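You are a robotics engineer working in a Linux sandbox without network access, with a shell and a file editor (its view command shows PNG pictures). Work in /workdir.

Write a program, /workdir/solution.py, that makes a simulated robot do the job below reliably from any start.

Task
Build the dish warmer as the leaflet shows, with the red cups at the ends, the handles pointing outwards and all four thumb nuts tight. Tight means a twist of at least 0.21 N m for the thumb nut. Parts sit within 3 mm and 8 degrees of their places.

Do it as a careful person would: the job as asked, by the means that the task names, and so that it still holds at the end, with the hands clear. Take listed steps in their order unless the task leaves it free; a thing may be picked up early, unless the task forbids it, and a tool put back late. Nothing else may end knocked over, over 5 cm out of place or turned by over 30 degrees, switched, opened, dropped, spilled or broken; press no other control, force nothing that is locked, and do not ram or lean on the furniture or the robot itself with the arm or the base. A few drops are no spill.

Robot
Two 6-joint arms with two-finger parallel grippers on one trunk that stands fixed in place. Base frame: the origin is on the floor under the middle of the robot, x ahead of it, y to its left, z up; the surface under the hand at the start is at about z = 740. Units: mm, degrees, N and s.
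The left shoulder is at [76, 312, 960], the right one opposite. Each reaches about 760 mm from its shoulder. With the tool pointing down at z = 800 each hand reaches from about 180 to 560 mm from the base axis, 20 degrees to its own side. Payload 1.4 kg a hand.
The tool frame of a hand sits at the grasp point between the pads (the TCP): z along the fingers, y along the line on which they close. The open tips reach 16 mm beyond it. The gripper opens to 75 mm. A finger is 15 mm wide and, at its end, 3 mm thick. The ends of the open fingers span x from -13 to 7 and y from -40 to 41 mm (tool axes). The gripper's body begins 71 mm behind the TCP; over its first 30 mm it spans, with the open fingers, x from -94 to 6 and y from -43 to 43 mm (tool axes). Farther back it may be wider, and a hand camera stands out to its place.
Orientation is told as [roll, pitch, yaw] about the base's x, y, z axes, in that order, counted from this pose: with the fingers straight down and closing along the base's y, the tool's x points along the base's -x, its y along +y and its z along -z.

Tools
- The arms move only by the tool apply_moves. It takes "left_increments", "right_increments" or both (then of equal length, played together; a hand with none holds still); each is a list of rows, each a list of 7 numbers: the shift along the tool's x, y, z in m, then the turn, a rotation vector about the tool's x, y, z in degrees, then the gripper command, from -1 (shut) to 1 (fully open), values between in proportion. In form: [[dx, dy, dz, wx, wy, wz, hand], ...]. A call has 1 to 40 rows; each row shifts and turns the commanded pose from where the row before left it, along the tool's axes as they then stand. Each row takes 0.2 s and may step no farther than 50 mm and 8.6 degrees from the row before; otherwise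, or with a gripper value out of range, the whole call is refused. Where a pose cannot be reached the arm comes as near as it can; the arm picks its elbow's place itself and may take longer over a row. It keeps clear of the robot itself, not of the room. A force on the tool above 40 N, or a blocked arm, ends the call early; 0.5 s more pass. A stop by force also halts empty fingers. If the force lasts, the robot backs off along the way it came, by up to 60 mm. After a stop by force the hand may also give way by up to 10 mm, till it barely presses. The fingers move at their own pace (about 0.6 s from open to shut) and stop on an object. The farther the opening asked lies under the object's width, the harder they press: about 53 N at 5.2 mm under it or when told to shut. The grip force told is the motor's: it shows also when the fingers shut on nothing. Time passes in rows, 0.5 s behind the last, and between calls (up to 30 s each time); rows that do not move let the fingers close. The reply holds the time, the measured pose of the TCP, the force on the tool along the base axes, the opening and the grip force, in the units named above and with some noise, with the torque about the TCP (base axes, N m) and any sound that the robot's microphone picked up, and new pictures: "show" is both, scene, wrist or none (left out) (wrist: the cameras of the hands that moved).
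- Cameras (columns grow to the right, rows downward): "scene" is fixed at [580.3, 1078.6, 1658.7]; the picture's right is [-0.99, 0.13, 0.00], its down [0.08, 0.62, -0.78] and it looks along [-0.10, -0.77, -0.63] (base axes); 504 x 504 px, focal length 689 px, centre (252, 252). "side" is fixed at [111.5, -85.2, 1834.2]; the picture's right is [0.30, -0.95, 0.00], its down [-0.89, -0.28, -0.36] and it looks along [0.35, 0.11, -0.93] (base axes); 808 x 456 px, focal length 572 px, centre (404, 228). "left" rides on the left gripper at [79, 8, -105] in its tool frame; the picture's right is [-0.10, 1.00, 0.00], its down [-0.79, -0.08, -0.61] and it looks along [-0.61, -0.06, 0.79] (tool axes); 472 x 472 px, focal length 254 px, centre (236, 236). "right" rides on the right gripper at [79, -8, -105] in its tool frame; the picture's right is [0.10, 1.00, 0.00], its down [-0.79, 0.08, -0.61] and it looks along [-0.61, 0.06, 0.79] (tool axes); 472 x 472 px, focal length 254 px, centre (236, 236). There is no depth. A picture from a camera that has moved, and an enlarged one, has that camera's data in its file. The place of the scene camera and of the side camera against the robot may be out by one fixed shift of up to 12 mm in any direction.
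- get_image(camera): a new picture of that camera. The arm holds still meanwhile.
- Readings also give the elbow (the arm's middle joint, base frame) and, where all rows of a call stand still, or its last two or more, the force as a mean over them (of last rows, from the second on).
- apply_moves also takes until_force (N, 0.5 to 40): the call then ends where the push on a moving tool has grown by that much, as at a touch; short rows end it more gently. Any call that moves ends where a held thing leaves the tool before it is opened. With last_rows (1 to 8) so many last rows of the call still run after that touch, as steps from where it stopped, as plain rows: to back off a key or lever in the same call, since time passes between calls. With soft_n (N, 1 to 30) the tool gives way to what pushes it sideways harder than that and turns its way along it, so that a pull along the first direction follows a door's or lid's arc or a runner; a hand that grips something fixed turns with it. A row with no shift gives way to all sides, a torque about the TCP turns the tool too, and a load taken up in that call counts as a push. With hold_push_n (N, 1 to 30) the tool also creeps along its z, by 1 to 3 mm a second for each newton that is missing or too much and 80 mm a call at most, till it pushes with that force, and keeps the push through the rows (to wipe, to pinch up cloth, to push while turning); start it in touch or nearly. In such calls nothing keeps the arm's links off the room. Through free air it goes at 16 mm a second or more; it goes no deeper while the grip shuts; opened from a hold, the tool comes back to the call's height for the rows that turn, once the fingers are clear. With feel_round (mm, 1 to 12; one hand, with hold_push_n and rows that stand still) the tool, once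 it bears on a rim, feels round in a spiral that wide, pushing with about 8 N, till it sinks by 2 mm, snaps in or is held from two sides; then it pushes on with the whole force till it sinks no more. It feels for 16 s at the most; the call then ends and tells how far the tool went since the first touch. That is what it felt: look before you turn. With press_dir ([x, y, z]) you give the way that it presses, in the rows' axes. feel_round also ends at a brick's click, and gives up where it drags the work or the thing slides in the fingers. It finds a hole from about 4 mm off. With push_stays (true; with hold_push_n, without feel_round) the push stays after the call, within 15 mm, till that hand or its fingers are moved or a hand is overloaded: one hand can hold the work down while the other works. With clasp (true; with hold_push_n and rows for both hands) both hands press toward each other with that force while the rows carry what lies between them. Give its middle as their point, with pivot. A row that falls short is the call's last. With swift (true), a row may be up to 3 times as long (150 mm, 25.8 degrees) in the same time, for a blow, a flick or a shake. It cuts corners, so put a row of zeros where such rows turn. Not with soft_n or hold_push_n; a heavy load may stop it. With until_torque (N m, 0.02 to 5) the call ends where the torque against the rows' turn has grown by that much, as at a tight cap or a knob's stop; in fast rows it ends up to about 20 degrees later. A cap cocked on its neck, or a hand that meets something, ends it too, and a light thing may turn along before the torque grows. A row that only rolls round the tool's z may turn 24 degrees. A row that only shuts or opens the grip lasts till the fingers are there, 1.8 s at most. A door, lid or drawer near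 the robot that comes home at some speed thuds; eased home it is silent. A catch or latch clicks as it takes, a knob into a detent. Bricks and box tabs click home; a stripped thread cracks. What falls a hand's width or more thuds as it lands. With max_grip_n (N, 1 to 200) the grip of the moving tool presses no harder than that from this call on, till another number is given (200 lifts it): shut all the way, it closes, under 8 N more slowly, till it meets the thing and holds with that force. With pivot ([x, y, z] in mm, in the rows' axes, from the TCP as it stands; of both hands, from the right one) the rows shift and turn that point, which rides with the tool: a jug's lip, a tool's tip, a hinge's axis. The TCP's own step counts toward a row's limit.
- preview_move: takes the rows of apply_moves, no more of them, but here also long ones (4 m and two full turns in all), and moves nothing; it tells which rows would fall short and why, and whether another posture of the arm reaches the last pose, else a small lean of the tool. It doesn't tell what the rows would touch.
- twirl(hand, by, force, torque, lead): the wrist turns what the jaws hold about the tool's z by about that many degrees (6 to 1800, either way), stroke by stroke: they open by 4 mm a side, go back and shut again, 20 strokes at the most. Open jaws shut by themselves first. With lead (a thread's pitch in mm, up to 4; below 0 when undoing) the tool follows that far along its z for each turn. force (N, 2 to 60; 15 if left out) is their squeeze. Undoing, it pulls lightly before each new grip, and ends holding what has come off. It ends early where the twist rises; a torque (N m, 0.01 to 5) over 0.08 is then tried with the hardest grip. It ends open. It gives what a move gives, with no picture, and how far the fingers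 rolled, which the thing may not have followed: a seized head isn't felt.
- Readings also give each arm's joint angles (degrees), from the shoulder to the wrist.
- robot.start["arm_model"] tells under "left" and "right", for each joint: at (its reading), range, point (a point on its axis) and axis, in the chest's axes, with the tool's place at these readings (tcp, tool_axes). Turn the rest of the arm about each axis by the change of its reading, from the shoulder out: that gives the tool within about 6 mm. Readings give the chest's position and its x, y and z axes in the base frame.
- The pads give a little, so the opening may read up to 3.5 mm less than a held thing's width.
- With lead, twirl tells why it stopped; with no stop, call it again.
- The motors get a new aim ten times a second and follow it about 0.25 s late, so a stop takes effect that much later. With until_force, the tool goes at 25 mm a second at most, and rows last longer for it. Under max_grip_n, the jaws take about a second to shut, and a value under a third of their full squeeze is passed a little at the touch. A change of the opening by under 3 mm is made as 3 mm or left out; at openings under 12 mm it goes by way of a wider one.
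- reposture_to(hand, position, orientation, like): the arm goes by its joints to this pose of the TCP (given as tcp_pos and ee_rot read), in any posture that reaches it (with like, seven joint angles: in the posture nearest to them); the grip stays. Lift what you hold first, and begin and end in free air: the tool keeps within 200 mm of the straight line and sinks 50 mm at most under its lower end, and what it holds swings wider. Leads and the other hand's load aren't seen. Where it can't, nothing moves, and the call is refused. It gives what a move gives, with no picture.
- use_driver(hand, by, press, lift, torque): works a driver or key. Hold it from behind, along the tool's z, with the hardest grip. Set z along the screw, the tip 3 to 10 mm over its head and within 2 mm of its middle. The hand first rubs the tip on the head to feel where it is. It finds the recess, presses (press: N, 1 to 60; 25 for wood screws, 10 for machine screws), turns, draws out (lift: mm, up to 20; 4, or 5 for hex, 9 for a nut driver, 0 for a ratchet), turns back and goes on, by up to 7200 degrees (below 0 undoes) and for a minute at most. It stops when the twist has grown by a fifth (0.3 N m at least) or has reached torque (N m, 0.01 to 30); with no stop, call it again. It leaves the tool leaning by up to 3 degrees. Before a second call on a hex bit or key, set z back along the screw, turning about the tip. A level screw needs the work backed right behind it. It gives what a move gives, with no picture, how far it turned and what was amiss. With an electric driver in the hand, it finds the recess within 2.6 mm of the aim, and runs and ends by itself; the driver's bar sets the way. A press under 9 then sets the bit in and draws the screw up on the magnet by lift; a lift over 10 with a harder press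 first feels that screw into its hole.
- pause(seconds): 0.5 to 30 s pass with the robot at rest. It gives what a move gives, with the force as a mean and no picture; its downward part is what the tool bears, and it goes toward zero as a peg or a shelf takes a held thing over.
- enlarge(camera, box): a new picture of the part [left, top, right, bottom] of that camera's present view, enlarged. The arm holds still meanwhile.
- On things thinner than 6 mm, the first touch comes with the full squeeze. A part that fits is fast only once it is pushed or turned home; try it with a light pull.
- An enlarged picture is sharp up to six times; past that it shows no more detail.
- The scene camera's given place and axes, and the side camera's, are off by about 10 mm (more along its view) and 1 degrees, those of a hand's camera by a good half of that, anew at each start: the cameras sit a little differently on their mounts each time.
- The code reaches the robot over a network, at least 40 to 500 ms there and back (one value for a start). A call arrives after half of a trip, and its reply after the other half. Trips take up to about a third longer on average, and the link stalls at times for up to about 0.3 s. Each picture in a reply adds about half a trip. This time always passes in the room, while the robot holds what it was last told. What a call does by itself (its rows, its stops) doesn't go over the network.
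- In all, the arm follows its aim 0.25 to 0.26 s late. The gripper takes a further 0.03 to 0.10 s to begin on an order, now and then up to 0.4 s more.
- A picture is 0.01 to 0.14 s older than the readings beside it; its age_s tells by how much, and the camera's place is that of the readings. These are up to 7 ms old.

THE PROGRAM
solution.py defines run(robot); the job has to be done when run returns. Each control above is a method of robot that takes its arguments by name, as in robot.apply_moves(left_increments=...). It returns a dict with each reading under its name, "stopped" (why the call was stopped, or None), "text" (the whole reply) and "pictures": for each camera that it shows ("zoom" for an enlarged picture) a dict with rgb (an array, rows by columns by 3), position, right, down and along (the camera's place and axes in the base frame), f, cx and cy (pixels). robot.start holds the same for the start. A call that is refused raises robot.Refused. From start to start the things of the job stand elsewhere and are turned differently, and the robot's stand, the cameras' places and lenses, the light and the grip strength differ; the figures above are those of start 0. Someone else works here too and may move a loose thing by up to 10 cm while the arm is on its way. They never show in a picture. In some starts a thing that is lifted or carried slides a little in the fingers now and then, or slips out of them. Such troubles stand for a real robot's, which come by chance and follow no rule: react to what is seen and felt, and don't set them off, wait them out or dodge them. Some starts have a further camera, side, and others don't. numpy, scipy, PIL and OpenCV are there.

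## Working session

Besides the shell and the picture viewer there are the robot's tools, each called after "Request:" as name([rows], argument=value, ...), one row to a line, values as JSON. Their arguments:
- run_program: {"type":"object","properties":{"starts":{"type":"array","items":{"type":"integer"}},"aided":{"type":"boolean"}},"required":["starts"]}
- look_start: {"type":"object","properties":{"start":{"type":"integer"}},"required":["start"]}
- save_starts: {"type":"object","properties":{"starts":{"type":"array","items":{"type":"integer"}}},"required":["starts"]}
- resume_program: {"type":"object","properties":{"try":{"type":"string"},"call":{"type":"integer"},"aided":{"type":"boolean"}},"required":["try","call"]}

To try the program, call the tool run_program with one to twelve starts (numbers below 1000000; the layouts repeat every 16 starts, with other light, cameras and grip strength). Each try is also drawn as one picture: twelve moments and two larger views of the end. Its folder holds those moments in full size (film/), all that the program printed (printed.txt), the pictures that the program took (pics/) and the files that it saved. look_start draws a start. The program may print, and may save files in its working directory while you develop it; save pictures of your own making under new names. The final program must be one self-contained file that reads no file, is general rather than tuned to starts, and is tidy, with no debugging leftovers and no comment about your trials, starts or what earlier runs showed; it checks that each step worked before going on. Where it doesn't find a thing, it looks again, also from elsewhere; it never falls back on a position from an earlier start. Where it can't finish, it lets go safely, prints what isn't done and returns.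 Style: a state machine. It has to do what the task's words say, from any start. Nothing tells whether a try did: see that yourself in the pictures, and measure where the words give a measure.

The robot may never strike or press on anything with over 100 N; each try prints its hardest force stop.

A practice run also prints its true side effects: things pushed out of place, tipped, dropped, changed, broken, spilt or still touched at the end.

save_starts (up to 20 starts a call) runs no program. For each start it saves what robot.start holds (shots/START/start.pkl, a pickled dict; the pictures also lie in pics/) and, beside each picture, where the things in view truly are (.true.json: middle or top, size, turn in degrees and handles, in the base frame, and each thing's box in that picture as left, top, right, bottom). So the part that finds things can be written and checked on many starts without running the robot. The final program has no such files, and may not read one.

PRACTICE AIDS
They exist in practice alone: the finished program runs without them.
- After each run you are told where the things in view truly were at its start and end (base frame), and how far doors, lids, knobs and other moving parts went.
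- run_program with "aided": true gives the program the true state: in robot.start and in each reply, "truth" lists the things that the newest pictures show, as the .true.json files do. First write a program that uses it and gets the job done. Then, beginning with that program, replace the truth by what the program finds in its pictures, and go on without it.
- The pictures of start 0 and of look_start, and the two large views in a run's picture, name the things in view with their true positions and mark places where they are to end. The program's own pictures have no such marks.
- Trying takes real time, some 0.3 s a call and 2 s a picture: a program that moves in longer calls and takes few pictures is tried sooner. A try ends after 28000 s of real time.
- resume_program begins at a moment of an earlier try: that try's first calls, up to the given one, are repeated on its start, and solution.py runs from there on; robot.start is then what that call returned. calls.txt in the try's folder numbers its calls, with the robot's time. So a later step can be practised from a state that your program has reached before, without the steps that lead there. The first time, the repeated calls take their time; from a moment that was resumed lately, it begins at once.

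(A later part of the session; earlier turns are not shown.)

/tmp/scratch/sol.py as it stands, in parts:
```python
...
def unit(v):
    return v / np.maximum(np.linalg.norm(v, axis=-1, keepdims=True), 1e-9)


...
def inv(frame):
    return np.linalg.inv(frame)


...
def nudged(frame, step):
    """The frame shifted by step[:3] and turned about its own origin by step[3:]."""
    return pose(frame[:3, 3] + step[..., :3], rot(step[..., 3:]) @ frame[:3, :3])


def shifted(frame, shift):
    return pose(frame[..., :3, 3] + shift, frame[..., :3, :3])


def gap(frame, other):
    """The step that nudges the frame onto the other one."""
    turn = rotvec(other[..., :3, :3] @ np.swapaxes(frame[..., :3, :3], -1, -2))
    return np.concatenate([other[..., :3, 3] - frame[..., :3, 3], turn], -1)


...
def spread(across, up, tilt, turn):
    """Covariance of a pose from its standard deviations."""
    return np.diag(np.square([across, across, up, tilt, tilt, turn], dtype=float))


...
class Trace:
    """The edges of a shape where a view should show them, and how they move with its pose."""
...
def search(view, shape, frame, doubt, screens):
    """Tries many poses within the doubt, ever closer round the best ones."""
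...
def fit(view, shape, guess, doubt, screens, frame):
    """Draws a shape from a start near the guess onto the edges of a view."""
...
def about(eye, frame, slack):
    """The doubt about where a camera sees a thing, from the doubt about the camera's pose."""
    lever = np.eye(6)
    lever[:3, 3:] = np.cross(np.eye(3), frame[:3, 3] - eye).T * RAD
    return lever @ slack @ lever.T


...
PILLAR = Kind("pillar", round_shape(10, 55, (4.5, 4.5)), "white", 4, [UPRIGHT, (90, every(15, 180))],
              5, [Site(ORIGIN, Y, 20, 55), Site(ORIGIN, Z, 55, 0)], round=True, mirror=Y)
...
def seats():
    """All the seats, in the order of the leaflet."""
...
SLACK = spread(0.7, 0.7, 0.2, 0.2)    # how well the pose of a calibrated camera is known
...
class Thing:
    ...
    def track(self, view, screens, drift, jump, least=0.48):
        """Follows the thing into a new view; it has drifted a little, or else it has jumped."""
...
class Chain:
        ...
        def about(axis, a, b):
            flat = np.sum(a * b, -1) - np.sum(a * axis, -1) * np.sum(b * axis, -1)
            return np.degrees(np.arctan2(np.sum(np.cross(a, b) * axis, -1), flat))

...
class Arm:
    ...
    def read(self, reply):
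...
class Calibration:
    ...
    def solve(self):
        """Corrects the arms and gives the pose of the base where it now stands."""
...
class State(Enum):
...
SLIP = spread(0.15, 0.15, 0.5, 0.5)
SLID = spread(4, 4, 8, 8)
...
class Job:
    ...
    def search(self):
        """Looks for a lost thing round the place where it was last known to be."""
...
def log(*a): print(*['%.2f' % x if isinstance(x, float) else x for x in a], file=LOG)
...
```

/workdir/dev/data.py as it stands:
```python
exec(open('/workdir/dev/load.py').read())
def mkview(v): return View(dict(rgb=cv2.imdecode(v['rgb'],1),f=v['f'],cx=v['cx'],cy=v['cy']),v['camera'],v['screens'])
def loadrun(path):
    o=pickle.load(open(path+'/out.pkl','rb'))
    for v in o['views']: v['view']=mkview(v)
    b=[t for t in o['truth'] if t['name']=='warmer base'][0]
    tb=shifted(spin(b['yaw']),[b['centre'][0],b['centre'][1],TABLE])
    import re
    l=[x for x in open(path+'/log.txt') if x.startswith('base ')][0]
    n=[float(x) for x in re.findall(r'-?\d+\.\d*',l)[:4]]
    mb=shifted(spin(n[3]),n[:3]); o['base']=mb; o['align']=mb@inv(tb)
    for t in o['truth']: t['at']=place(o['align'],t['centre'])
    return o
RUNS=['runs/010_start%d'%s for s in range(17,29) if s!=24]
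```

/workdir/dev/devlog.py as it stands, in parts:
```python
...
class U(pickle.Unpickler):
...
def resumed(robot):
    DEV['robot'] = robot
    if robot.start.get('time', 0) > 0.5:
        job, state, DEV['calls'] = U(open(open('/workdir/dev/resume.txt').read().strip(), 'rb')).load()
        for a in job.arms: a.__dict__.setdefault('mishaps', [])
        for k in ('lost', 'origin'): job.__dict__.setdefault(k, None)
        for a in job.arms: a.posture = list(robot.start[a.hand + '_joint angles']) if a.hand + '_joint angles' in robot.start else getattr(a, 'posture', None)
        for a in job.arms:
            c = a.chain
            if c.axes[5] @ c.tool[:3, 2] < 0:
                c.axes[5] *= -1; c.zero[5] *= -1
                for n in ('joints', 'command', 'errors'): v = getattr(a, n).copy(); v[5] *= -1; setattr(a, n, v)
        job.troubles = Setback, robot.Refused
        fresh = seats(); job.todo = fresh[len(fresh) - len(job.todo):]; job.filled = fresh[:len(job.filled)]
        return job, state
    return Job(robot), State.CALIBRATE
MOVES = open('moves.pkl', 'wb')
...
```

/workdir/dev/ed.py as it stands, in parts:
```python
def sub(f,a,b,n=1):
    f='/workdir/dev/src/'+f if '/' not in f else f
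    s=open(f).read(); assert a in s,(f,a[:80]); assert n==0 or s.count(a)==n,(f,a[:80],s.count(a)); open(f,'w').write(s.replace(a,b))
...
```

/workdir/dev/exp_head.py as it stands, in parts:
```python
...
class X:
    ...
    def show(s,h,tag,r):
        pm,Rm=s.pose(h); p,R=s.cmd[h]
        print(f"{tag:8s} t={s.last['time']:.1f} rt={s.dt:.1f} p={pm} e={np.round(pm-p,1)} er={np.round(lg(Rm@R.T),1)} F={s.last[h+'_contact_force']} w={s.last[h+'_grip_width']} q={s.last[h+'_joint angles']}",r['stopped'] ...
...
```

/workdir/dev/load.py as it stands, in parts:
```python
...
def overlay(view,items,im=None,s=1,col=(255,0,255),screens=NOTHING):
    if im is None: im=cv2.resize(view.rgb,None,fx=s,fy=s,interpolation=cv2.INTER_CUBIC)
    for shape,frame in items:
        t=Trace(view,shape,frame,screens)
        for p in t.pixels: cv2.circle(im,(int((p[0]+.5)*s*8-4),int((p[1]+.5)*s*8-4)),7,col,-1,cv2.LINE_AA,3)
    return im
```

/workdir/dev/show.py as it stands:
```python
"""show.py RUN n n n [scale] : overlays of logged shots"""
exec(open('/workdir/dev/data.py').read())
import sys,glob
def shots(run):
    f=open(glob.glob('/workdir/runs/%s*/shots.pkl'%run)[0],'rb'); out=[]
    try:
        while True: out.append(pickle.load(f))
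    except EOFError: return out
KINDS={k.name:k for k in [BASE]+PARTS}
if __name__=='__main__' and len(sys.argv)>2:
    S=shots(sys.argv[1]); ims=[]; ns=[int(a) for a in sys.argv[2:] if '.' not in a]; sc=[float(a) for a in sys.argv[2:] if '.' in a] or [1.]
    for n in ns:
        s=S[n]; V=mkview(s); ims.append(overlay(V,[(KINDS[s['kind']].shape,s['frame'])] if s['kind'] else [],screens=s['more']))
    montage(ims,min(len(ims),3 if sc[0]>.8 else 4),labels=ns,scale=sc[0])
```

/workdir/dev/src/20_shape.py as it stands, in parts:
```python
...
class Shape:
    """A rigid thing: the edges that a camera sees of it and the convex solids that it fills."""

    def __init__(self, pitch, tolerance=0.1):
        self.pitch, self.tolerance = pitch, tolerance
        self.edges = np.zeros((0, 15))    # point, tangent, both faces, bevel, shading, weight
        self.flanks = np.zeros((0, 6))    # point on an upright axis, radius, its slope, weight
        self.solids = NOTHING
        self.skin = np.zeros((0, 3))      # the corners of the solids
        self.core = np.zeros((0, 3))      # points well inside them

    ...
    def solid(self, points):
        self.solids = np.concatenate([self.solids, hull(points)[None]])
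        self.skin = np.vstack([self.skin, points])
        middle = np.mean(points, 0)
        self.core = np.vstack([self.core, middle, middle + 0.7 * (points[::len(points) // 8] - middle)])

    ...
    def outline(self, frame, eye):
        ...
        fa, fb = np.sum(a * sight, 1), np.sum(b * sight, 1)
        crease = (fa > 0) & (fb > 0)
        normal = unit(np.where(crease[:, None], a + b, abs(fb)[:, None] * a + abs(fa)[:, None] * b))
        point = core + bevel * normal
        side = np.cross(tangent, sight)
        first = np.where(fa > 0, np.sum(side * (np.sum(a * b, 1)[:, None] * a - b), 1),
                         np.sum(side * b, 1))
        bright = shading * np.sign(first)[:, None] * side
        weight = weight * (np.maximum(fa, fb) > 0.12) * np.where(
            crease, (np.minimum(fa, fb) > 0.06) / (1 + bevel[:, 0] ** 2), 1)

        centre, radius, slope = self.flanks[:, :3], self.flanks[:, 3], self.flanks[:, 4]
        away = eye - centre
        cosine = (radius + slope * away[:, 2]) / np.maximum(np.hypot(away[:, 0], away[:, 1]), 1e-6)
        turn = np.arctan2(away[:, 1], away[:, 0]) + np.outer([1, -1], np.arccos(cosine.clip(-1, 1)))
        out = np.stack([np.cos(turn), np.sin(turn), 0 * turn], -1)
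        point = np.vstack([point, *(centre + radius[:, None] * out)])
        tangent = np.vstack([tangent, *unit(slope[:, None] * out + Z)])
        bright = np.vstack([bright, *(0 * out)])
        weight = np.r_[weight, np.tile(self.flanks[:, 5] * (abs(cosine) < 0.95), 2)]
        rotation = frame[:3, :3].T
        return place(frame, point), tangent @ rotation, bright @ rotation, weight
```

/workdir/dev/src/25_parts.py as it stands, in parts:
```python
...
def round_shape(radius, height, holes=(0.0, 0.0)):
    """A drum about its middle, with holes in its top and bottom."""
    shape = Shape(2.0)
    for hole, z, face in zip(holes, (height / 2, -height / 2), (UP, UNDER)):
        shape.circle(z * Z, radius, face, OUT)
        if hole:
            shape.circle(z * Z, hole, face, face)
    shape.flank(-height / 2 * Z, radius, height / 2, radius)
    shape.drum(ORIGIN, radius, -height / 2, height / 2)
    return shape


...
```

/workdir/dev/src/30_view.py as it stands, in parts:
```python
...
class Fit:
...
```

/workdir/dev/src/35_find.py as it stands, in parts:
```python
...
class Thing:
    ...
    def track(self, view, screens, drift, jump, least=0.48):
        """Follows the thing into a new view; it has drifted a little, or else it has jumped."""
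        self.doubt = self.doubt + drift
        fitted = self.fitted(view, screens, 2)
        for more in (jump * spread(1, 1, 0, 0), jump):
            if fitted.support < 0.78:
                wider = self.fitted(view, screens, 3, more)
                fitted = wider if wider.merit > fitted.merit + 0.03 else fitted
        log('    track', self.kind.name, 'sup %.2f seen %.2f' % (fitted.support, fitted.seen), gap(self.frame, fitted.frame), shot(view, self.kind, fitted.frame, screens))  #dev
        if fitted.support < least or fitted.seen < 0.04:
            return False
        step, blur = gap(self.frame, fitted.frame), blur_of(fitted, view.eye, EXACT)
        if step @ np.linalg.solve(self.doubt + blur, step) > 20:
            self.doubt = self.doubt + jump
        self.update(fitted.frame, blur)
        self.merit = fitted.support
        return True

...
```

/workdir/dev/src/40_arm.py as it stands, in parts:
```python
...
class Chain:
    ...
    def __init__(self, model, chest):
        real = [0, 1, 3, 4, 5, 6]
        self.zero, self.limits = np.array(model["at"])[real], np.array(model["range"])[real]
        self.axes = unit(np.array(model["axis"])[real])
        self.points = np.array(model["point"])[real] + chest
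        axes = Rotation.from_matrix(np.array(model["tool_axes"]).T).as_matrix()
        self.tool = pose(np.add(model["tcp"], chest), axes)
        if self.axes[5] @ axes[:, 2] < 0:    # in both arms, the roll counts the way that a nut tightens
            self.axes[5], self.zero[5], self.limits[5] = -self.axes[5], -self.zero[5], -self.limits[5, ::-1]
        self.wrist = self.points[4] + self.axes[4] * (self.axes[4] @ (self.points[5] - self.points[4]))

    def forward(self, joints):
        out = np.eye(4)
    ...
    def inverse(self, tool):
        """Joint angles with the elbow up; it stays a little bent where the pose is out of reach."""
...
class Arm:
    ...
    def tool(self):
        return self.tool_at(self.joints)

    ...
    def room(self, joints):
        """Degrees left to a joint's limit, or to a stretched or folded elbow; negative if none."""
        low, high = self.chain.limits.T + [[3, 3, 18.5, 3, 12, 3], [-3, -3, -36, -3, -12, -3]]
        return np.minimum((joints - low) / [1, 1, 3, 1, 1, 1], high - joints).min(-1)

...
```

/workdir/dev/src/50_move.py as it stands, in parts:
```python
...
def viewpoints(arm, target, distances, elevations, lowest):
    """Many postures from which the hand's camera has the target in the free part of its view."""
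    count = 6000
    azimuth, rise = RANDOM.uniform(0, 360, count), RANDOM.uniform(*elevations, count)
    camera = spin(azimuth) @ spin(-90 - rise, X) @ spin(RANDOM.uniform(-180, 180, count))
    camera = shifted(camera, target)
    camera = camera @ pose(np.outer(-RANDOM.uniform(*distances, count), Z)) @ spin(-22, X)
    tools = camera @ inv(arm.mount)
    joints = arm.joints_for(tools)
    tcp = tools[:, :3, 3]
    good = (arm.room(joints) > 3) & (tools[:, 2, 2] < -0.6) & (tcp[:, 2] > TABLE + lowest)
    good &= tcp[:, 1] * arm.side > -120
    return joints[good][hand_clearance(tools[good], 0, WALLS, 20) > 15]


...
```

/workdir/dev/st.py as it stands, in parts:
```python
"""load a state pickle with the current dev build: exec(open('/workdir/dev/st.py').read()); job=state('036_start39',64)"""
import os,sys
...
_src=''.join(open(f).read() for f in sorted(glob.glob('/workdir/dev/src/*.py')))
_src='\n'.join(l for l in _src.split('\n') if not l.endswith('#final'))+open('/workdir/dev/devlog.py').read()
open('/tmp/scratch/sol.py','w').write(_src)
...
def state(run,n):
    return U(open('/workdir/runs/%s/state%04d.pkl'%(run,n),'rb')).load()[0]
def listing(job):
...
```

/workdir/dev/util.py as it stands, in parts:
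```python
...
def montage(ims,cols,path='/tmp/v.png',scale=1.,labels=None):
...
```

View /tmp/v.png

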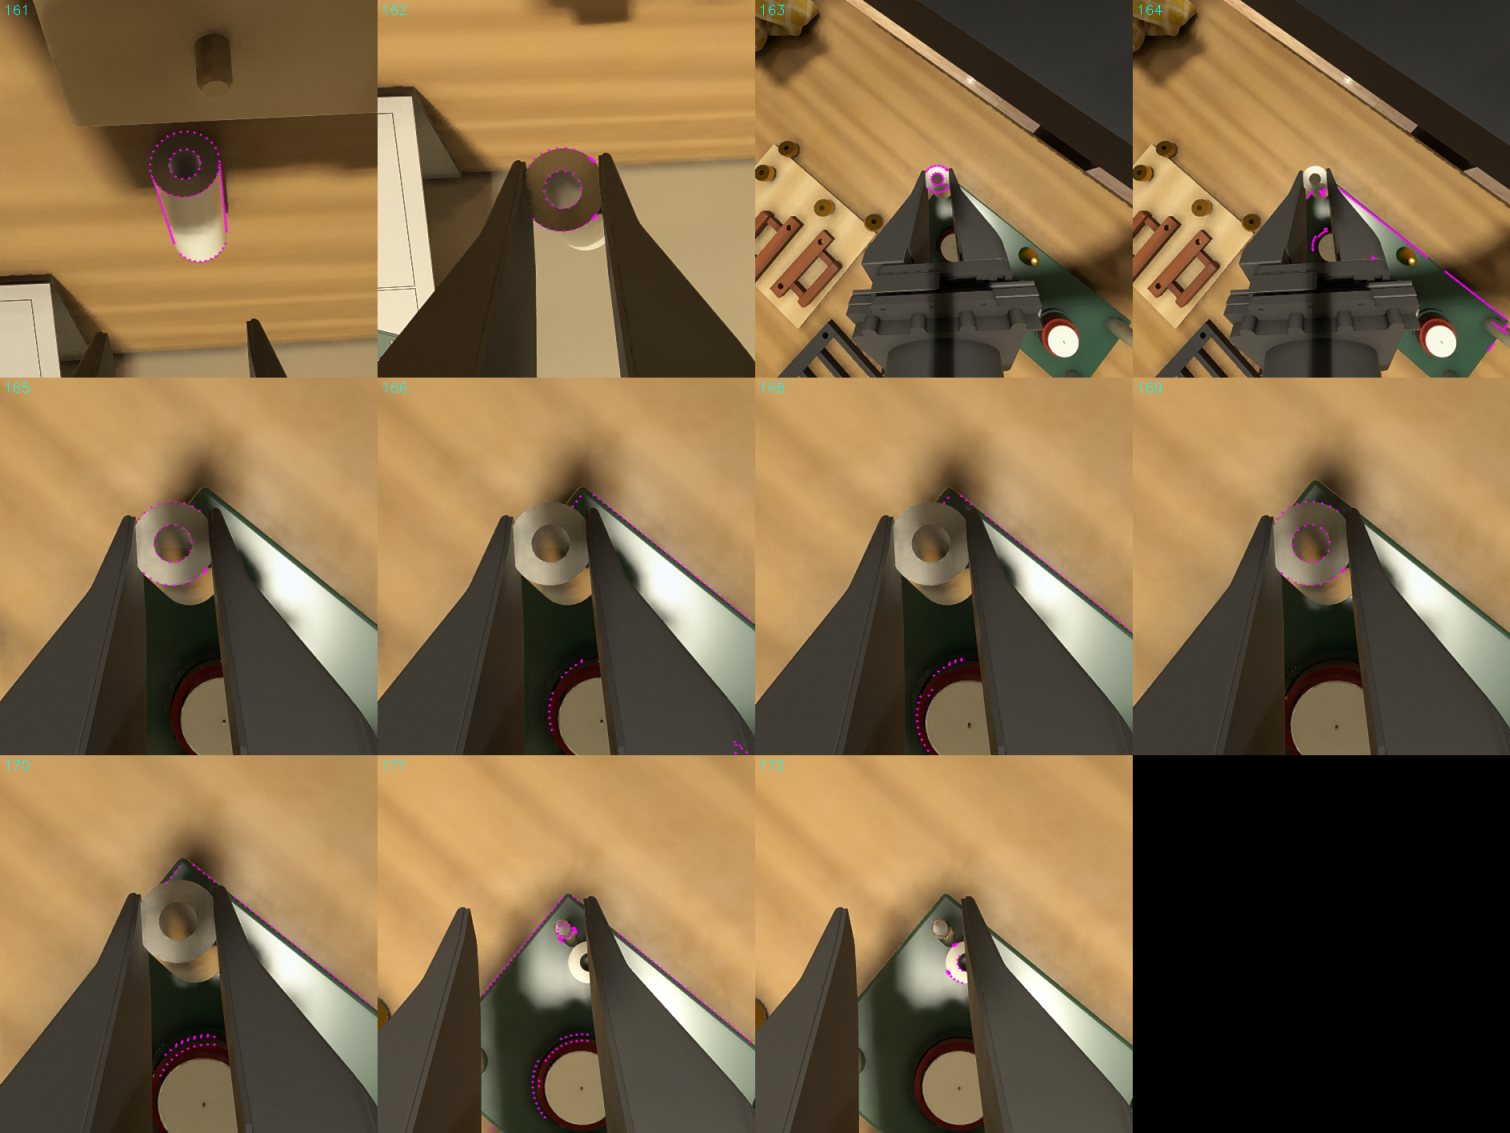

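```bash
cd /workdir; cat dev/src/30_view.py dev/src/10_math.py
```

```text
# ---------------------------------------------------------------- fitting shapes to pictures

RANDOM = np.random.default_rng(0)

# The range of each colour in log(red / green), log(blue / green) and log(green).
COLOURS = {
    "red": ((0.42, -0.52, 0), (3, 0.2, 6)),
    "blue": ((-0.9, -0.05, 0), (0.12, 3, 6)),
    "green": ((-0.9, -0.6, 0), (0.0, -0.12, 6)),
    "white": ((-0.12, -0.31, 4.6), (0.16, 0.1, 6)),
    "black": ((-0.05, -0.36, 0), (0.26, 0.1, 4.75)),
    "brass": ((-0.1, -5, 0), (0.8, -0.82, 6)),
    "brown": ((0.46, -0.8, 0), (0.9, -0.3, 6)),
    "pale": ((0.03, -0.52, 4.4), (0.29, -0.25, 6)),
}


class View:
    """A picture, the pose of its camera and the solids known to block its sight."""

    def __init__(self, picture, camera, screens=NOTHING):
        self.rgb = np.ascontiguousarray(picture["rgb"], np.uint8)
        self.size = np.array(self.rgb.shape[1::-1])
        self.f, self.centre = picture["f"], np.array([picture["cx"], picture["cy"]]) - 0.5
        self.camera, self.screens = camera, screens
        self.suggestions, self._fields = {}, {}

    @cached_property
    def tone(self):
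        return cv2.GaussianBlur(16 * np.sqrt(self.rgb.astype(np.float32) + 4), (0, 0), 0.8)

    @cached_property
    def halved(self):
        cx, cy = (self.centre + 0.5) / 2
        small = cv2.resize(self.rgb, None, fx=0.5, fy=0.5, interpolation=cv2.INTER_AREA)
        return View(dict(rgb=small, f=self.f / 2, cx=cx, cy=cy), self.camera, self.screens)

    @cached_property
    def hues(self):
        logs = np.log(cv2.GaussianBlur(self.rgb, (0, 0), 0.8).astype(np.float32) + 4)
        return cv2.transform(logs, np.array([[1.0, -1, 0], [0, -1, 1], [0, 1, 0]]))

    def coloured(self, colour):
        return cv2.inRange(self.hues, *COLOURS[colour])

    @property
    def eye(self):
        return self.camera[:3, 3]

    def project(self, points):
        local = (points - self.eye) @ self.camera[:3, :3]
        return self.centre + self.f * local[..., :2] / np.maximum(local[..., 2:], 1)

    def ray(self, pixels):
        local = np.insert((pixels - self.centre) / self.f, 2, 1.0, axis=-1)
        return local @ self.camera[:3, :3].T

    def on_level(self, pixels, z):
        ray = self.ray(pixels)
        return self.eye + ray * (z - self.eye[2]) / np.minimum(ray[..., 2:], -1e-3)

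    def inside(self, pixels, margin=3):
        return ((pixels >= margin) & (pixels < self.size - margin)).all(-1)

    def field(self, blur):
        """The direction of the sharp edges near each pixel, as a doubled angle."""
        if not self._fields:
            gx, gy = (cv2.Sobel(self.tone, -1, k, 1 - k) / 8 for k in (1, 0))
            xx, xy, yy = (np.einsum("ijk,ijk->ij", a, b) for a, b in ((gx, gx), (gx, gy), (gy, gy)))
            strength = np.sqrt(xx + yy)
            sharp = np.maximum(strength - cv2.GaussianBlur(strength, (0, 0), 2.5), 0)
            scale = sharp ** 2 / (sharp ** 2 + 1.5 ** 2) / (xx + yy + 1e-3)
            self._fields[0] = np.dstack([(xx - yy) * scale, 2 * xy * scale])
        if blur not in self._fields:
            self._fields[blur] = cv2.GaussianBlur(self._fields[0], (0, 0), blur) * max(1, blur / 1.3)
        return self._fields[blur]


def sample(image, pixels):
    return cv2.remap(image, np.ascontiguousarray(pixels, np.float32), None, cv2.INTER_LINEAR)


class Trace:
    """The edges of a shape where a view should show them, and how they move with its pose."""

    def __init__(self, view, shape, frame, screens=NOTHING, most=None):
        points, tangents, bright, weight = shape.outline(frame, view.eye)
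        keep = np.flatnonzero((weight > 0) & view.inside(view.project(points)))
        framed = weight[keep].sum() / max(weight.sum(), 1)
        if most and len(keep) > most:
            keep = keep[np.linspace(0, len(keep) - 1, most).astype(int)]
        if len(shape.solids) > 1:
            keep = keep[~hidden(points[keep], view.eye, shape.solids_at(frame), 1.3)]
        bare = max(len(keep), 1)
        keep = keep[~hidden(points[keep], view.eye, np.concatenate([view.screens, screens]))]
        self.seen = framed * len(keep) / bare
        self.view, self.keep, self.points, self.weight = view, keep, points[keep], weight[keep]
        self.pixels = view.project(self.points)
        axes = view.camera[:3, :3].T
        depth = (self.points - view.eye) @ axes[2]
        slant = (self.pixels - view.centre) / view.f
        shift = (axes[:2] - slant[..., None] * axes[2]) * (view.f / depth)[:, None, None]
        lever = (self.points - frame[:3, 3])[:, None]
        self.motion = np.concatenate([shift, np.cross(lever, shift) * RAD], -1)
        self.along = unit(np.einsum("nij,nj->ni", shift, tangents[keep]))
        self.normal = self.along[:, ::-1] * [1, -1]
        self.across = np.einsum("ni,nij->nj", self.normal, self.motion)
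        self.shading = np.sign(np.einsum("nj,nj->n", self.across[:, :3], bright[keep]))
        nx, ny = self.normal.T
        self.doubled = np.c_[nx * nx - ny * ny, 2 * nx * ny] * self.weight[:, None]

    def match(self, steps, blur):
        """How well the picture's edges agree with the trace after each of the steps."""
        moved = self.pixels + (steps @ self.motion.reshape(-1, 6).T).reshape(len(steps), -1, 2)
        found = sample(self.view.field(blur), moved)
        return found.reshape(len(steps), -1) @ self.doubled.ravel() / self.weight.sum()

    def peaks(self, reach):
        """Offsets along the normals, and strengths, of the edges within reach of the trace."""
        offsets = np.arange(-reach - 1, reach + 1.1, 0.5)
        line = self.pixels[:, None] + offsets[:, None] * self.normal[:, None]
        tone = sum(sample(self.view.tone, line + k * self.along[:, None]) for k in (-1.5, 0, 1.5))
        slope = (tone[:, 2:] - tone[:, :-2]) / 3
        size = np.linalg.norm(slope, axis=2)
        before, here, after = size[:, :-2], size[:, 1:-1], size[:, 2:]
        peak = (here >= before) & (here > after)
        peak &= slope[:, 1:-1].sum(2) * self.shading[:, None] >= 0
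        fine = 0.25 * (before - after) / np.minimum(before - 2 * here + after, -1e-6)
        strength = peak * here ** 2 / (here ** 2 + 4.0 ** 2)
        return offsets[2:-2] + fine.clip(-0.25, 0.25), strength


@dataclass
class Fit:
    frame: np.ndarray
    information: np.ndarray    # what the pictures alone tell about the pose
    support: float             # share of the visible edges that were found
    seen: float                # share of the edges that were visible
    vagueness: float           # by what share the thing's size may be out

    @property
    def merit(self):
        return self.support * min(1, 0.5 + self.seen)


def search(view, shape, frame, doubt, screens):
    """Tries many poses within the doubt, ever closer round the best ones."""
    trace = Trace(view, shape, frame, screens, most=130)
    if len(trace.keep) < 8:
        return frame
    root = np.linalg.cholesky(doubt)
    stretch = trace.across @ root
    sizes, ways = np.linalg.eigh(stretch.T @ stretch / len(stretch))
    sizes, ways = np.sqrt(np.maximum(sizes, 1e-6)), root @ ways
    blurs = [b for b in (8, 5, 3, 2, 1.3) if b <= max(2, sizes.max() / 2)]
    count = int(np.clip(30 * np.prod(np.maximum(1, sizes / blurs[0])), 400, 4000))
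    tries = RANDOM.normal(size=(count, 6)) * 1.2 * (sizes > 0.5)
    for blur in blurs:
        for _ in range(2):
            score = trace.match(tries @ ways.T, blur) - 0.004 * np.sum(tries ** 2, 1)
            best = tries[np.argsort(-score)[:25]]
            shake = RANDOM.normal(size=(250, 6)) * np.minimum(0.7 * blur / sizes, 0.5)
            tries = np.vstack([best, np.repeat(best, 10, 0) + shake * (sizes > 0.5)])
    return nudged(frame, ways @ best[0])


def fit(view, shape, guess, doubt, screens, frame):
    """Draws a shape from a start near the guess onto the edges of a view."""
    prior = np.linalg.inv(doubt)
    for reach, widths in ((6, (2.5, 1.8, 1.3, 1.0)), (3, (1.0, 0.8, 0.7, 0.7))):
        trace = Trace(view, shape, frame, screens, most=400)
        if len(trace.keep) < 6:
            return Fit(guess, np.zeros((6, 6)), 0.0, 0.0, 0.0)
        play = shape.tolerance * view.f / np.median(np.linalg.norm(trace.points - view.eye, axis=1))
        offsets, strength = trace.peaks(reach + round(2 * play))
        step, pull = np.zeros(6), gap(frame, guess)
        for width in np.hypot(widths, play):
            miss = offsets - (trace.across @ step)[:, None]
            share = strength * np.exp(-0.5 * (miss / width) ** 2)
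            total = share.sum(1)
            trust = trace.weight * total / (total + 0.15) / (1 + width ** 2)
            target = (share * miss).sum(1) / (total + 1e-9)
            information = trace.across.T @ (trace.across * trust[:, None])
            step += np.linalg.solve(information + prior,
                                    trace.across.T @ (trust * target) + prior @ (pull - step))
        frame = nudged(frame, step)
    found = (strength * np.exp(-0.5 * miss ** 2 / (1.1 ** 2 + play ** 2))).max(1)
    return Fit(frame, information, float(np.average(found, weights=trace.weight)), trace.seen,
               0.15 / np.linalg.norm(np.ptp(trace.points, axis=0) + 1))


def best_fit(view, shape, guess, doubt, screens=NOTHING, searches=2):
    """The best of a fit that starts at the guess and of some that search round it first."""
    starts = [guess] + [search(view, shape, guess, doubt, screens) for _ in range(searches)]
    if searches and view.f > 2 * np.linalg.norm(guess[:3, 3] - view.eye):
        starts.append(best_fit(view.halved, shape, guess, doubt, screens, searches).frame)
    fits = [fit(view, shape, guess, doubt, screens, start) for start in starts]
    return max(fits, key=lambda fitted: fitted.merit)


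def about(eye, frame, slack):
    """The doubt about where a camera sees a thing, from the doubt about the camera's pose."""
    lever = np.eye(6)
    lever[:3, 3:] = np.cross(np.eye(3), frame[:3, 3] - eye).T * RAD
    return lever @ slack @ lever.T


def blur_of(fitted, eye, slack):
    """The doubt left by a fit: that of its edges, of the camera's pose and of the thing's size."""
    sight = np.r_[fitted.frame[:3, 3] - eye, 0, 0, 0] * fitted.vagueness
    return (2 * np.linalg.inv(fitted.information + 1e-4 * np.eye(6))
            + about(eye, fitted.frame, slack) + np.outer(sight, sight))
"""Builds the dish warmer of the leaflet with two arms.

Units are mm and degrees, and a pose is a 4 x 4 matrix in the robot's base frame. The file goes
from geometry over vision, arm control and planning to the job itself, which is a state machine.
"""
import itertools
from contextlib import suppress
from copy import copy
from dataclasses import dataclass, replace
from enum import Enum, auto
from functools import cached_property, lru_cache

import cv2
import numpy as np
from scipy.optimize import least_squares
from scipy.spatial import ConvexHull
from scipy.spatial.transform import Rotation

# ---------------------------------------------------------------- poses

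X, Y, Z = np.eye(3)
RAD = np.pi / 180
TABLE = 740.0
HANDS = ("left", "right")
DOWN = np.diag([-1.0, 1.0, -1.0])


def unit(v):
    return v / np.maximum(np.linalg.norm(v, axis=-1, keepdims=True), 1e-9)


def rot(vector):
    """Rotation matrices of rotation vectors."""
    matrices = Rotation.from_rotvec(np.reshape(vector, (-1, 3)) * RAD).as_matrix()
    return matrices.reshape(np.shape(vector) + (3,))


def rotvec(matrix):
    return Rotation.from_matrix(matrix).as_rotvec() / RAD


def pose(position=(0, 0, 0), rotation=np.eye(3)):
    """One pose, or a stack of them."""
    position, rotation = np.asarray(position, float), np.asarray(rotation, float)
    out = np.zeros(np.broadcast_shapes(position.shape[:-1], rotation.shape[:-2]) + (4, 4))
    out[..., :3, :3], out[..., :3, 3], out[..., 3, 3] = rotation, position, 1
    return out


def spin(angle, axis=Z):
    return pose(rotation=rot(np.multiply.outer(angle, axis)))


def inv(frame):
    return np.linalg.inv(frame)


def place(frame, points):
    """Points given in a frame (or a stack of frames), in that frame's parent."""
    return np.asarray(points, float) @ np.swapaxes(frame[..., :3, :3], -1, -2) + (
        frame[..., None, :3, 3] if np.ndim(points) > 1 else frame[..., :3, 3])


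def nudged(frame, step):
    """The frame shifted by step[:3] and turned about its own origin by step[3:]."""
    return pose(frame[:3, 3] + step[..., :3], rot(step[..., 3:]) @ frame[:3, :3])


def shifted(frame, shift):
    return pose(frame[..., :3, 3] + shift, frame[..., :3, :3])


def gap(frame, other):
    """The step that nudges the frame onto the other one."""
    turn = rotvec(other[..., :3, :3] @ np.swapaxes(frame[..., :3, :3], -1, -2))
    return np.concatenate([other[..., :3, 3] - frame[..., :3, 3], turn], -1)


def close(frame, other, distance, degrees):
    step = gap(frame, other)
    return np.linalg.norm(step[:3]) < distance and np.linalg.norm(step[3:]) < degrees


def angle(a, b):
    return np.degrees(np.arccos(np.clip(np.sum(unit(a) * unit(b), -1), -1, 1)))


def swing(a, b):
    """The shortest rotation vector that turns direction a onto direction b."""
    return unit(np.cross(a, b)) * angle(a, b)


def heading(frame):
    return np.degrees(np.arctan2(frame[1, 0], frame[0, 0]))


def wrap(degrees):
    return (degrees + 180) % 360 - 180


def spread(across, up, tilt, turn):
    """Covariance of a pose from its standard deviations."""
    return np.diag(np.square([across, across, up, tilt, tilt, turn], dtype=float))
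```

```bash
cd /workdir; cp -r dev/src /tmp/src_036; python3 - <<'EOF'
exec(open('dev/ed.py').read())
f='20_shape.py'
sub(f,'''    def __init__(self, pitch, tolerance=0.1):
        self.pitch, self.tolerance = pitch, tolerance
''','''    def __init__(self, pitch, tolerance=0.1):
        self.pitch, self.tolerance = pitch, tolerance
        self.grazing = 0.12               # the sine of the flattest angle under which a face shows
''')
sub(f,"(np.maximum(fa, fb) > 0.12)","(np.maximum(fa, fb) > self.grazing)")
sub(f,'''        weight = np.r_[weight, np.tile(self.flanks[:, 5] * (abs(cosine) < 0.95), 2)]
''','''        length = np.minimum(1, 2 * np.hypot(*unit(away)[:, :2].T))
        weight = np.r_[weight, np.tile(self.flanks[:, 5] * length * (abs(cosine) < 0.95), 2)]
''')
sub('25_parts.py','''    shape = Shape(2.0)
    for hole''','''    shape = Shape(2.0)
    shape.grazing = min(shape.grazing, 2 / height)
    for hole''')
EOF
cat dev/ed.py | head -20; cat > /tmp/a.py <<'EOF'
exec(open('/workdir/dev/show.py').read().split("if __name__")[0])
import re
ims=[]
for run,ns in (('036_start42',[162,165,169,172]),('036_start38',[141,144,149,174])):
    S=shots(run); L=open('/workdir/runs/%s/log.txt'%run).read()
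    first=None
    for n in ns:
        s=S[n]; V=mkview(s)
        g=np.array(re.search(r'\[([^\[]*?)\] #%d\n'%n,L).group(1).split(),float)
        guess=nudged(s['frame'],-g)
        if n in (165,169): guess=V.camera@first
        t=Thing(PILLAR,guess,spread(2,1.5,3,3) if n not in (149,174,172) else spread(2,3,4,1))
        ok=t.track(V,s['more'],SLIP,SLID)
        if n==162: first=inv(V.camera)@t.frame
        print(n,ok,round(t.merit,2),gap(guess,t.frame).round(1),g,np.sqrt(np.diag(t.doubt)).round(1))
        ims.append(overlay(V,[(PILLAR.shape,t.frame)],screens=s['more']))
montage(ims,4,scale=0.8)
EOF
python3 /tmp/a.py
```

```text
def sub(f,a,b,n=1):
    f='/workdir/dev/src/'+f if '/' not in f else f
    s=open(f).read(); assert a in s,(f,a[:80]); assert n==0 or s.count(a)==n,(f,a[:80],s.count(a)); open(f,'w').write(s.replace(a,b))
def cut(f,a,b,new):
    """replace from marker a up to (not including) marker b"""
    f='/workdir/dev/src/'+f if '/' not in f else f
    s=open(f).read(); assert s.count(a)==1,(f,a,s.count(a)); i=s.index(a); j=s.index(b,i+len(a)) if b else len(s); open(f,'w').write(s[:i]+new+s[j:])
162 True 0.87 [ 2.7 -2.5 -1.1 -0.5  5.7 -4.5] [ 3.7  -0.12 -3.22 -0.98  9.53  0.6 ] [1.2 0.4 0.3 3.  0.4 0.8]
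165 True 0.86 [-0.3 -0.4 -0.4 -0.6  0.1 -0.1] [-0.04 -0.2  -0.55 -0.42 -0.06 -0.05] [1.  0.6 1.1 1.4 2.1 3. ]
169 True 0.86 [-0.4 -0.4 -0.3 -0.6  0.2 -0.1] [ 0.05 -0.11 -0.28 -0.2  -0.09 -0.  ] [1.  0.7 1.1 1.5 2.  3. ]
172 True 0.96 [  0.1   9.3  -0.3 -12.9   6.9  -0.3] [ 3.75 14.05 -0.07 -3.22 -0.7   0.  ] [1.8 2.5 4.9 5.3 3.8 8. ]
141 True 0.87 [ 1.3  1.  -1.5  0.2  0.1 -0.3] [ 1.35  0.96 -1.54  0.26  0.1  -0.29] [0.2 0.5 0.2 1.2 2.8 0.2]
144 True 0.93 [ 0.   0.1  0.4 -0.1  0.   0. ] [ 0.02  0.07  0.38 -0.11  0.04  0.  ] [0.2 0.3 0.6 0.3 0.3 3. ]
149 True 0.9 [ 0.1  0.4  1.5 -0.2  0.2  0. ] [ -1.62  -4.65   3.21 -11.22   3.98   0.04] [0.3 0.4 2.  0.4 0.3 1.1]
174 True 0.94 [ 0.6  0.3  2.  -0.5  0.  -0. ] [-0.21 -3.37  3.25 -8.65  1.89  0.  ] [0.2 0.3 1.8 0.3 0.3 1.1]
```

View /tmp/v.png

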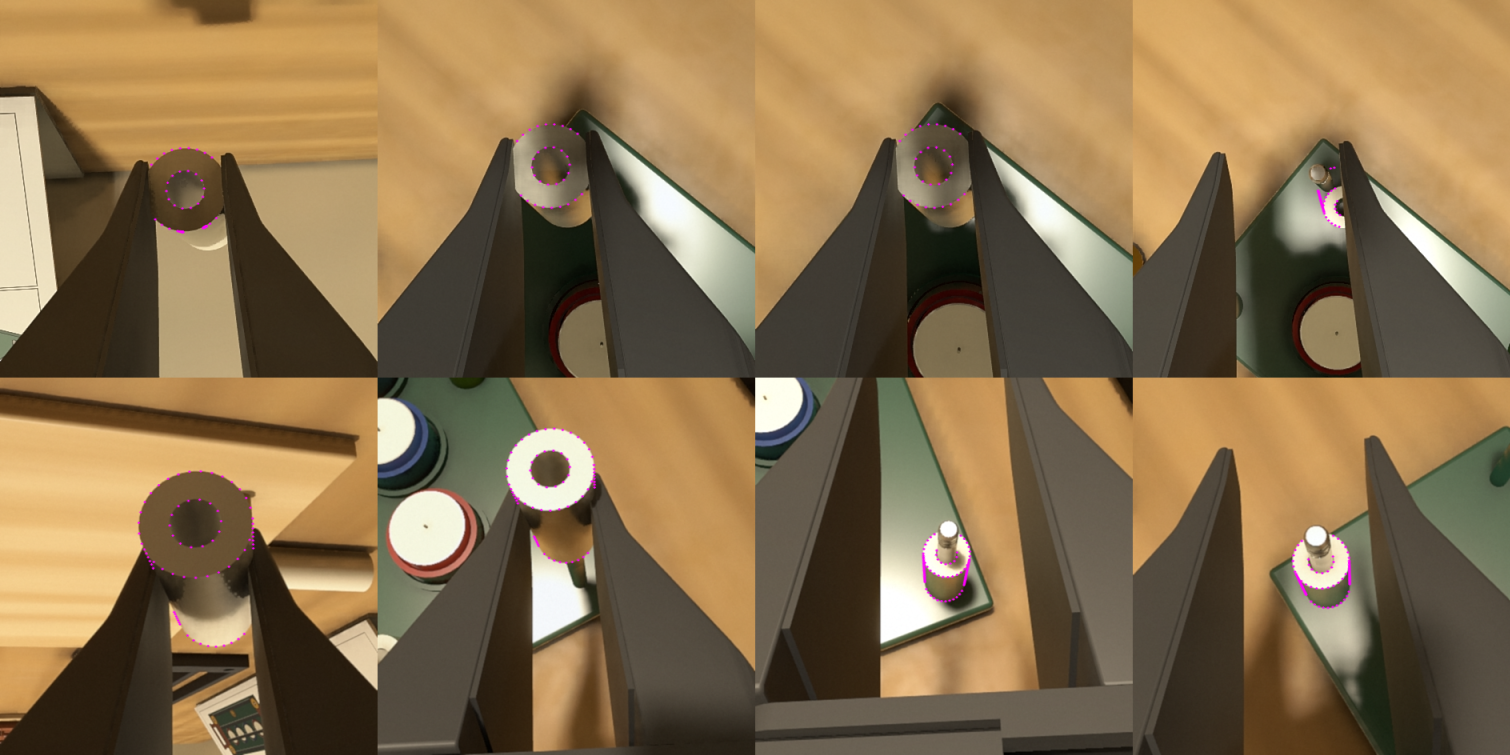

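```bash
cd /workdir; cat > /tmp/a.py <<'EOF'
exec(open('/workdir/dev/show.py').read().split("if __name__")[0])
import re
ims=[]
for run,ns in (('036_start42',[162]),):
    S=shots(run); L=open('/workdir/runs/%s/log.txt'%run).read()
    for n in ns:
        s=S[n]; V=mkview(s)
        g=np.array(re.search(r'\[([^\[]*?)\] #%d\n'%n,L).group(1).split(),float)
        guess=nudged(s['frame'],-g)
        doubt=spread(2,1.5,3,3)+SLIP+about(V.eye,guess,SLACK)
        ims.append(overlay(V,[(PILLAR.shape,guess)],screens=s['more']))
        for k in range(7):
            st=guess if k==0 else search(V,PILLAR.shape,guess,doubt,s['more'])
            f=fit(V,PILLAR.shape,guess,doubt,s['more'],st); d=gap(guess,f.frame)
            print(k,round(f.support,2),round(f.seen,2),d.round(1),round(d@np.linalg.solve(doubt,d),1),Trace(V,PILLAR.shape,f.frame,s['more']).weight.sum().round())
            ims.append(overlay(V,[(PILLAR.shape,f.frame)],screens=s['more']))
montage(ims,4,scale=0.8)
EOF
python3 /tmp/a.py
```

```text
0 0.27 0.61 [ 0.1  0.1  0.8  0.1 -0.8  0.2] 0.3 48.0
1 0.76 0.57 [ 2.1  0.6  2.   0.1 -0.8  2. ] 2.8 44.0
2 0.76 0.57 [ 2.   0.8  2.   0.1 -0.8  2.5] 3.0 44.0
3 0.76 0.56 [ 2.1  0.5  2.   0.1 -0.8  1.9] 2.7 44.0
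4 0.76 0.57 [ 2.   0.9  2.   0.1 -0.8  2.6] 3.0 44.0
5 0.76 0.59 [ 2.5  0.4  1.2 -0.1  0.7  1.6] 2.2 43.0
6 0.76 0.56 [ 2.1  0.5  2.   0.1 -0.8  1.9] 2.7 44.0
```

View /tmp/v.png

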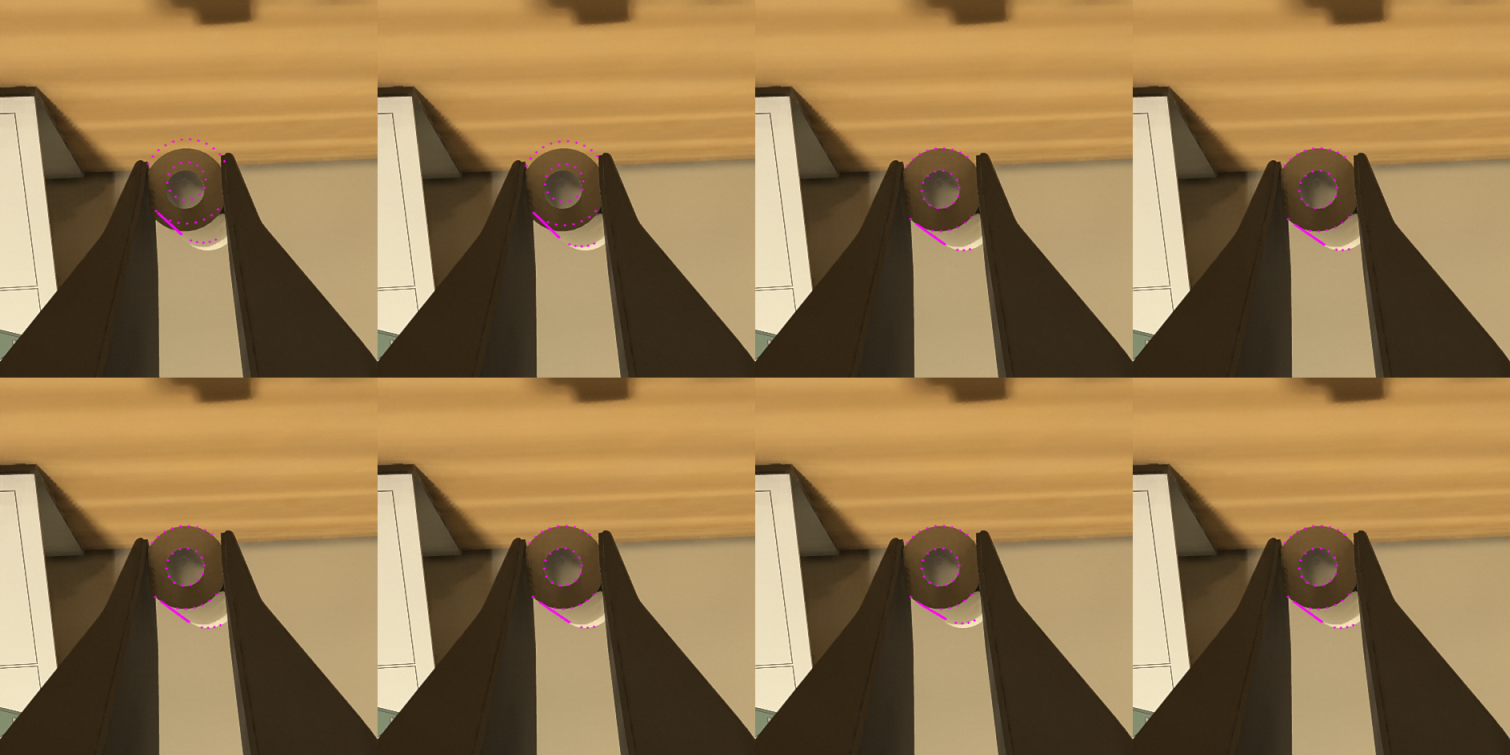

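```bash
cd /workdir; python3 - <<'EOF'
exec(open('dev/ed.py').read())
f='30_view.py'
sub(f,'''    seen: float                # share of the edges that were visible
    vagueness: float           # by what share the thing's size may be out
''','''    seen: float                # share of the edges that were visible
    evidence: float = 0.0      # how many edge points were found
    vagueness: float = 0.0     # by what share the thing's size may be out
''')
sub(f,"return Fit(guess, np.zeros((6, 6)), 0.0, 0.0, 0.0)","return Fit(guess, np.zeros((6, 6)), 0.0, 0.0)")
sub(f,'''    return Fit(frame, information, float(np.average(found, weights=trace.weight)), trace.seen,
''','''    evidence = found @ trace.weight
    return Fit(frame, information, evidence / trace.weight.sum(), trace.seen, evidence,
''')
sub('35_find.py','''                fitted = wider if wider.merit > fitted.merit + 0.03 else fitted
''','''                if wider.merit > fitted.merit + 0.03 and wider.evidence > fitted.evidence:
                    fitted = wider
''')
# denser cores
sub('20_shape.py',"middle + 0.7 * (points[::len(points) // 8] - middle)","middle + 0.75 * (points - middle)")
# reach
f='40_arm.py'
sub(f,'''(self.points[5] - self.points[4]))
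''','''(self.points[5] - self.points[4]))
        self.stretched = self.inverse(shifted(self.tool, 2000 * X))[2]
''')
sub(f,'''        low, high = self.chain.limits.T + [[3, 3, 18.5, 3, 12, 3], [-3, -3, -36, -3, -12, -3]]
''','''        low, high = self.chain.limits.T + [[3, 3, 0, 3, 12, 3], [-3, -3, -36, -3, -12, -3]]
        low[2] = self.chain.stretched + 6 - min(self.errors[2], 0)
''')
sub('50_move.py',"good = (arm.room(joints) > 3) &","good = (arm.room(joints) > 5) &")
sub('dev/devlog.py','''        job, state, DEV['calls'] = U(open(open('/workdir/dev/resume.txt').read().strip(), 'rb')).load()
''','''        job, state, DEV['calls'] = U(open(open('/workdir/dev/resume.txt').read().strip(), 'rb')).load()
        mend(job)
''')
s=open('dev/devlog.py').read()
i=s.index("        for a in job.arms: a.__dict__.setdefault('mishaps'"); j=s.index("        return job, state\n    return Job")
s=s[:i]+"        for a in job.arms: a.posture = list(robot.start[a.hand + '_joint angles']) if a.hand + '_joint angles' in robot.start else getattr(a, 'posture', None)\n"+s[j:]
s+='''def mend(job):
    for a in job.arms: a.__dict__.setdefault('mishaps', [])
    for k in ('lost', 'origin'): job.__dict__.setdefault(k, None)
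    job.__dict__.setdefault('onward', State.CHOOSE); job.__dict__.setdefault('relays', 0)
    for a in job.arms:
        c = a.chain
        if c.axes[5] @ c.tool[:3, 2] < 0:
            c.axes[5] *= -1; c.zero[5] *= -1
            for n in ('joints', 'command', 'errors'): v = getattr(a, n).copy(); v[5] *= -1; setattr(a, n, v)
        c.stretched = c.inverse(shifted(c.tool, 2000 * X))[2]
    job.troubles = Setback, DEV['robot'].Refused
    fresh = seats(); job.todo = fresh[len(fresh) - len(job.todo):]; job.filled = fresh[:len(job.filled)]
    return job
'''
open('dev/devlog.py','w').write(s)
sub('/workdir/dev/st.py',"return U(open('/workdir/runs/%s/state%04d.pkl'%(run,n),'rb')).load()[0]","return mend(U(open('/workdir/runs/%s/state%04d.pkl'%(run,n),'rb')).load()[0])")
EOF
cat > /tmp/a.py <<'EOF'
exec(open('/workdir/dev/st.py').read())
for r,n in (('036_start38',83),('036_start39',64),('036_start43',83),('036_start42',64),('036_start37',64)):
    job=state(r,n)
    print([(round(a.chain.stretched,1),round(a.errors[2],1)) for a in job.arms])
EOF
python3 /tmp/a.py
```

```text
[(np.float64(20.0), np.float64(-1.3)), (np.float64(20.0), np.float64(0.1))]
[(np.float64(20.0), np.float64(0.4)), (np.float64(20.0), np.float64(0.7))]
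[(np.float64(20.0), np.float64(0.1)), (np.float64(20.0), np.float64(0.3))]
[(np.float64(20.0), np.float64(0.5)), (np.float64(20.0), np.float64(0.5))]
[(np.float64(20.1), np.float64(0.4)), (np.float64(20.1), np.float64(-0.1))]
```

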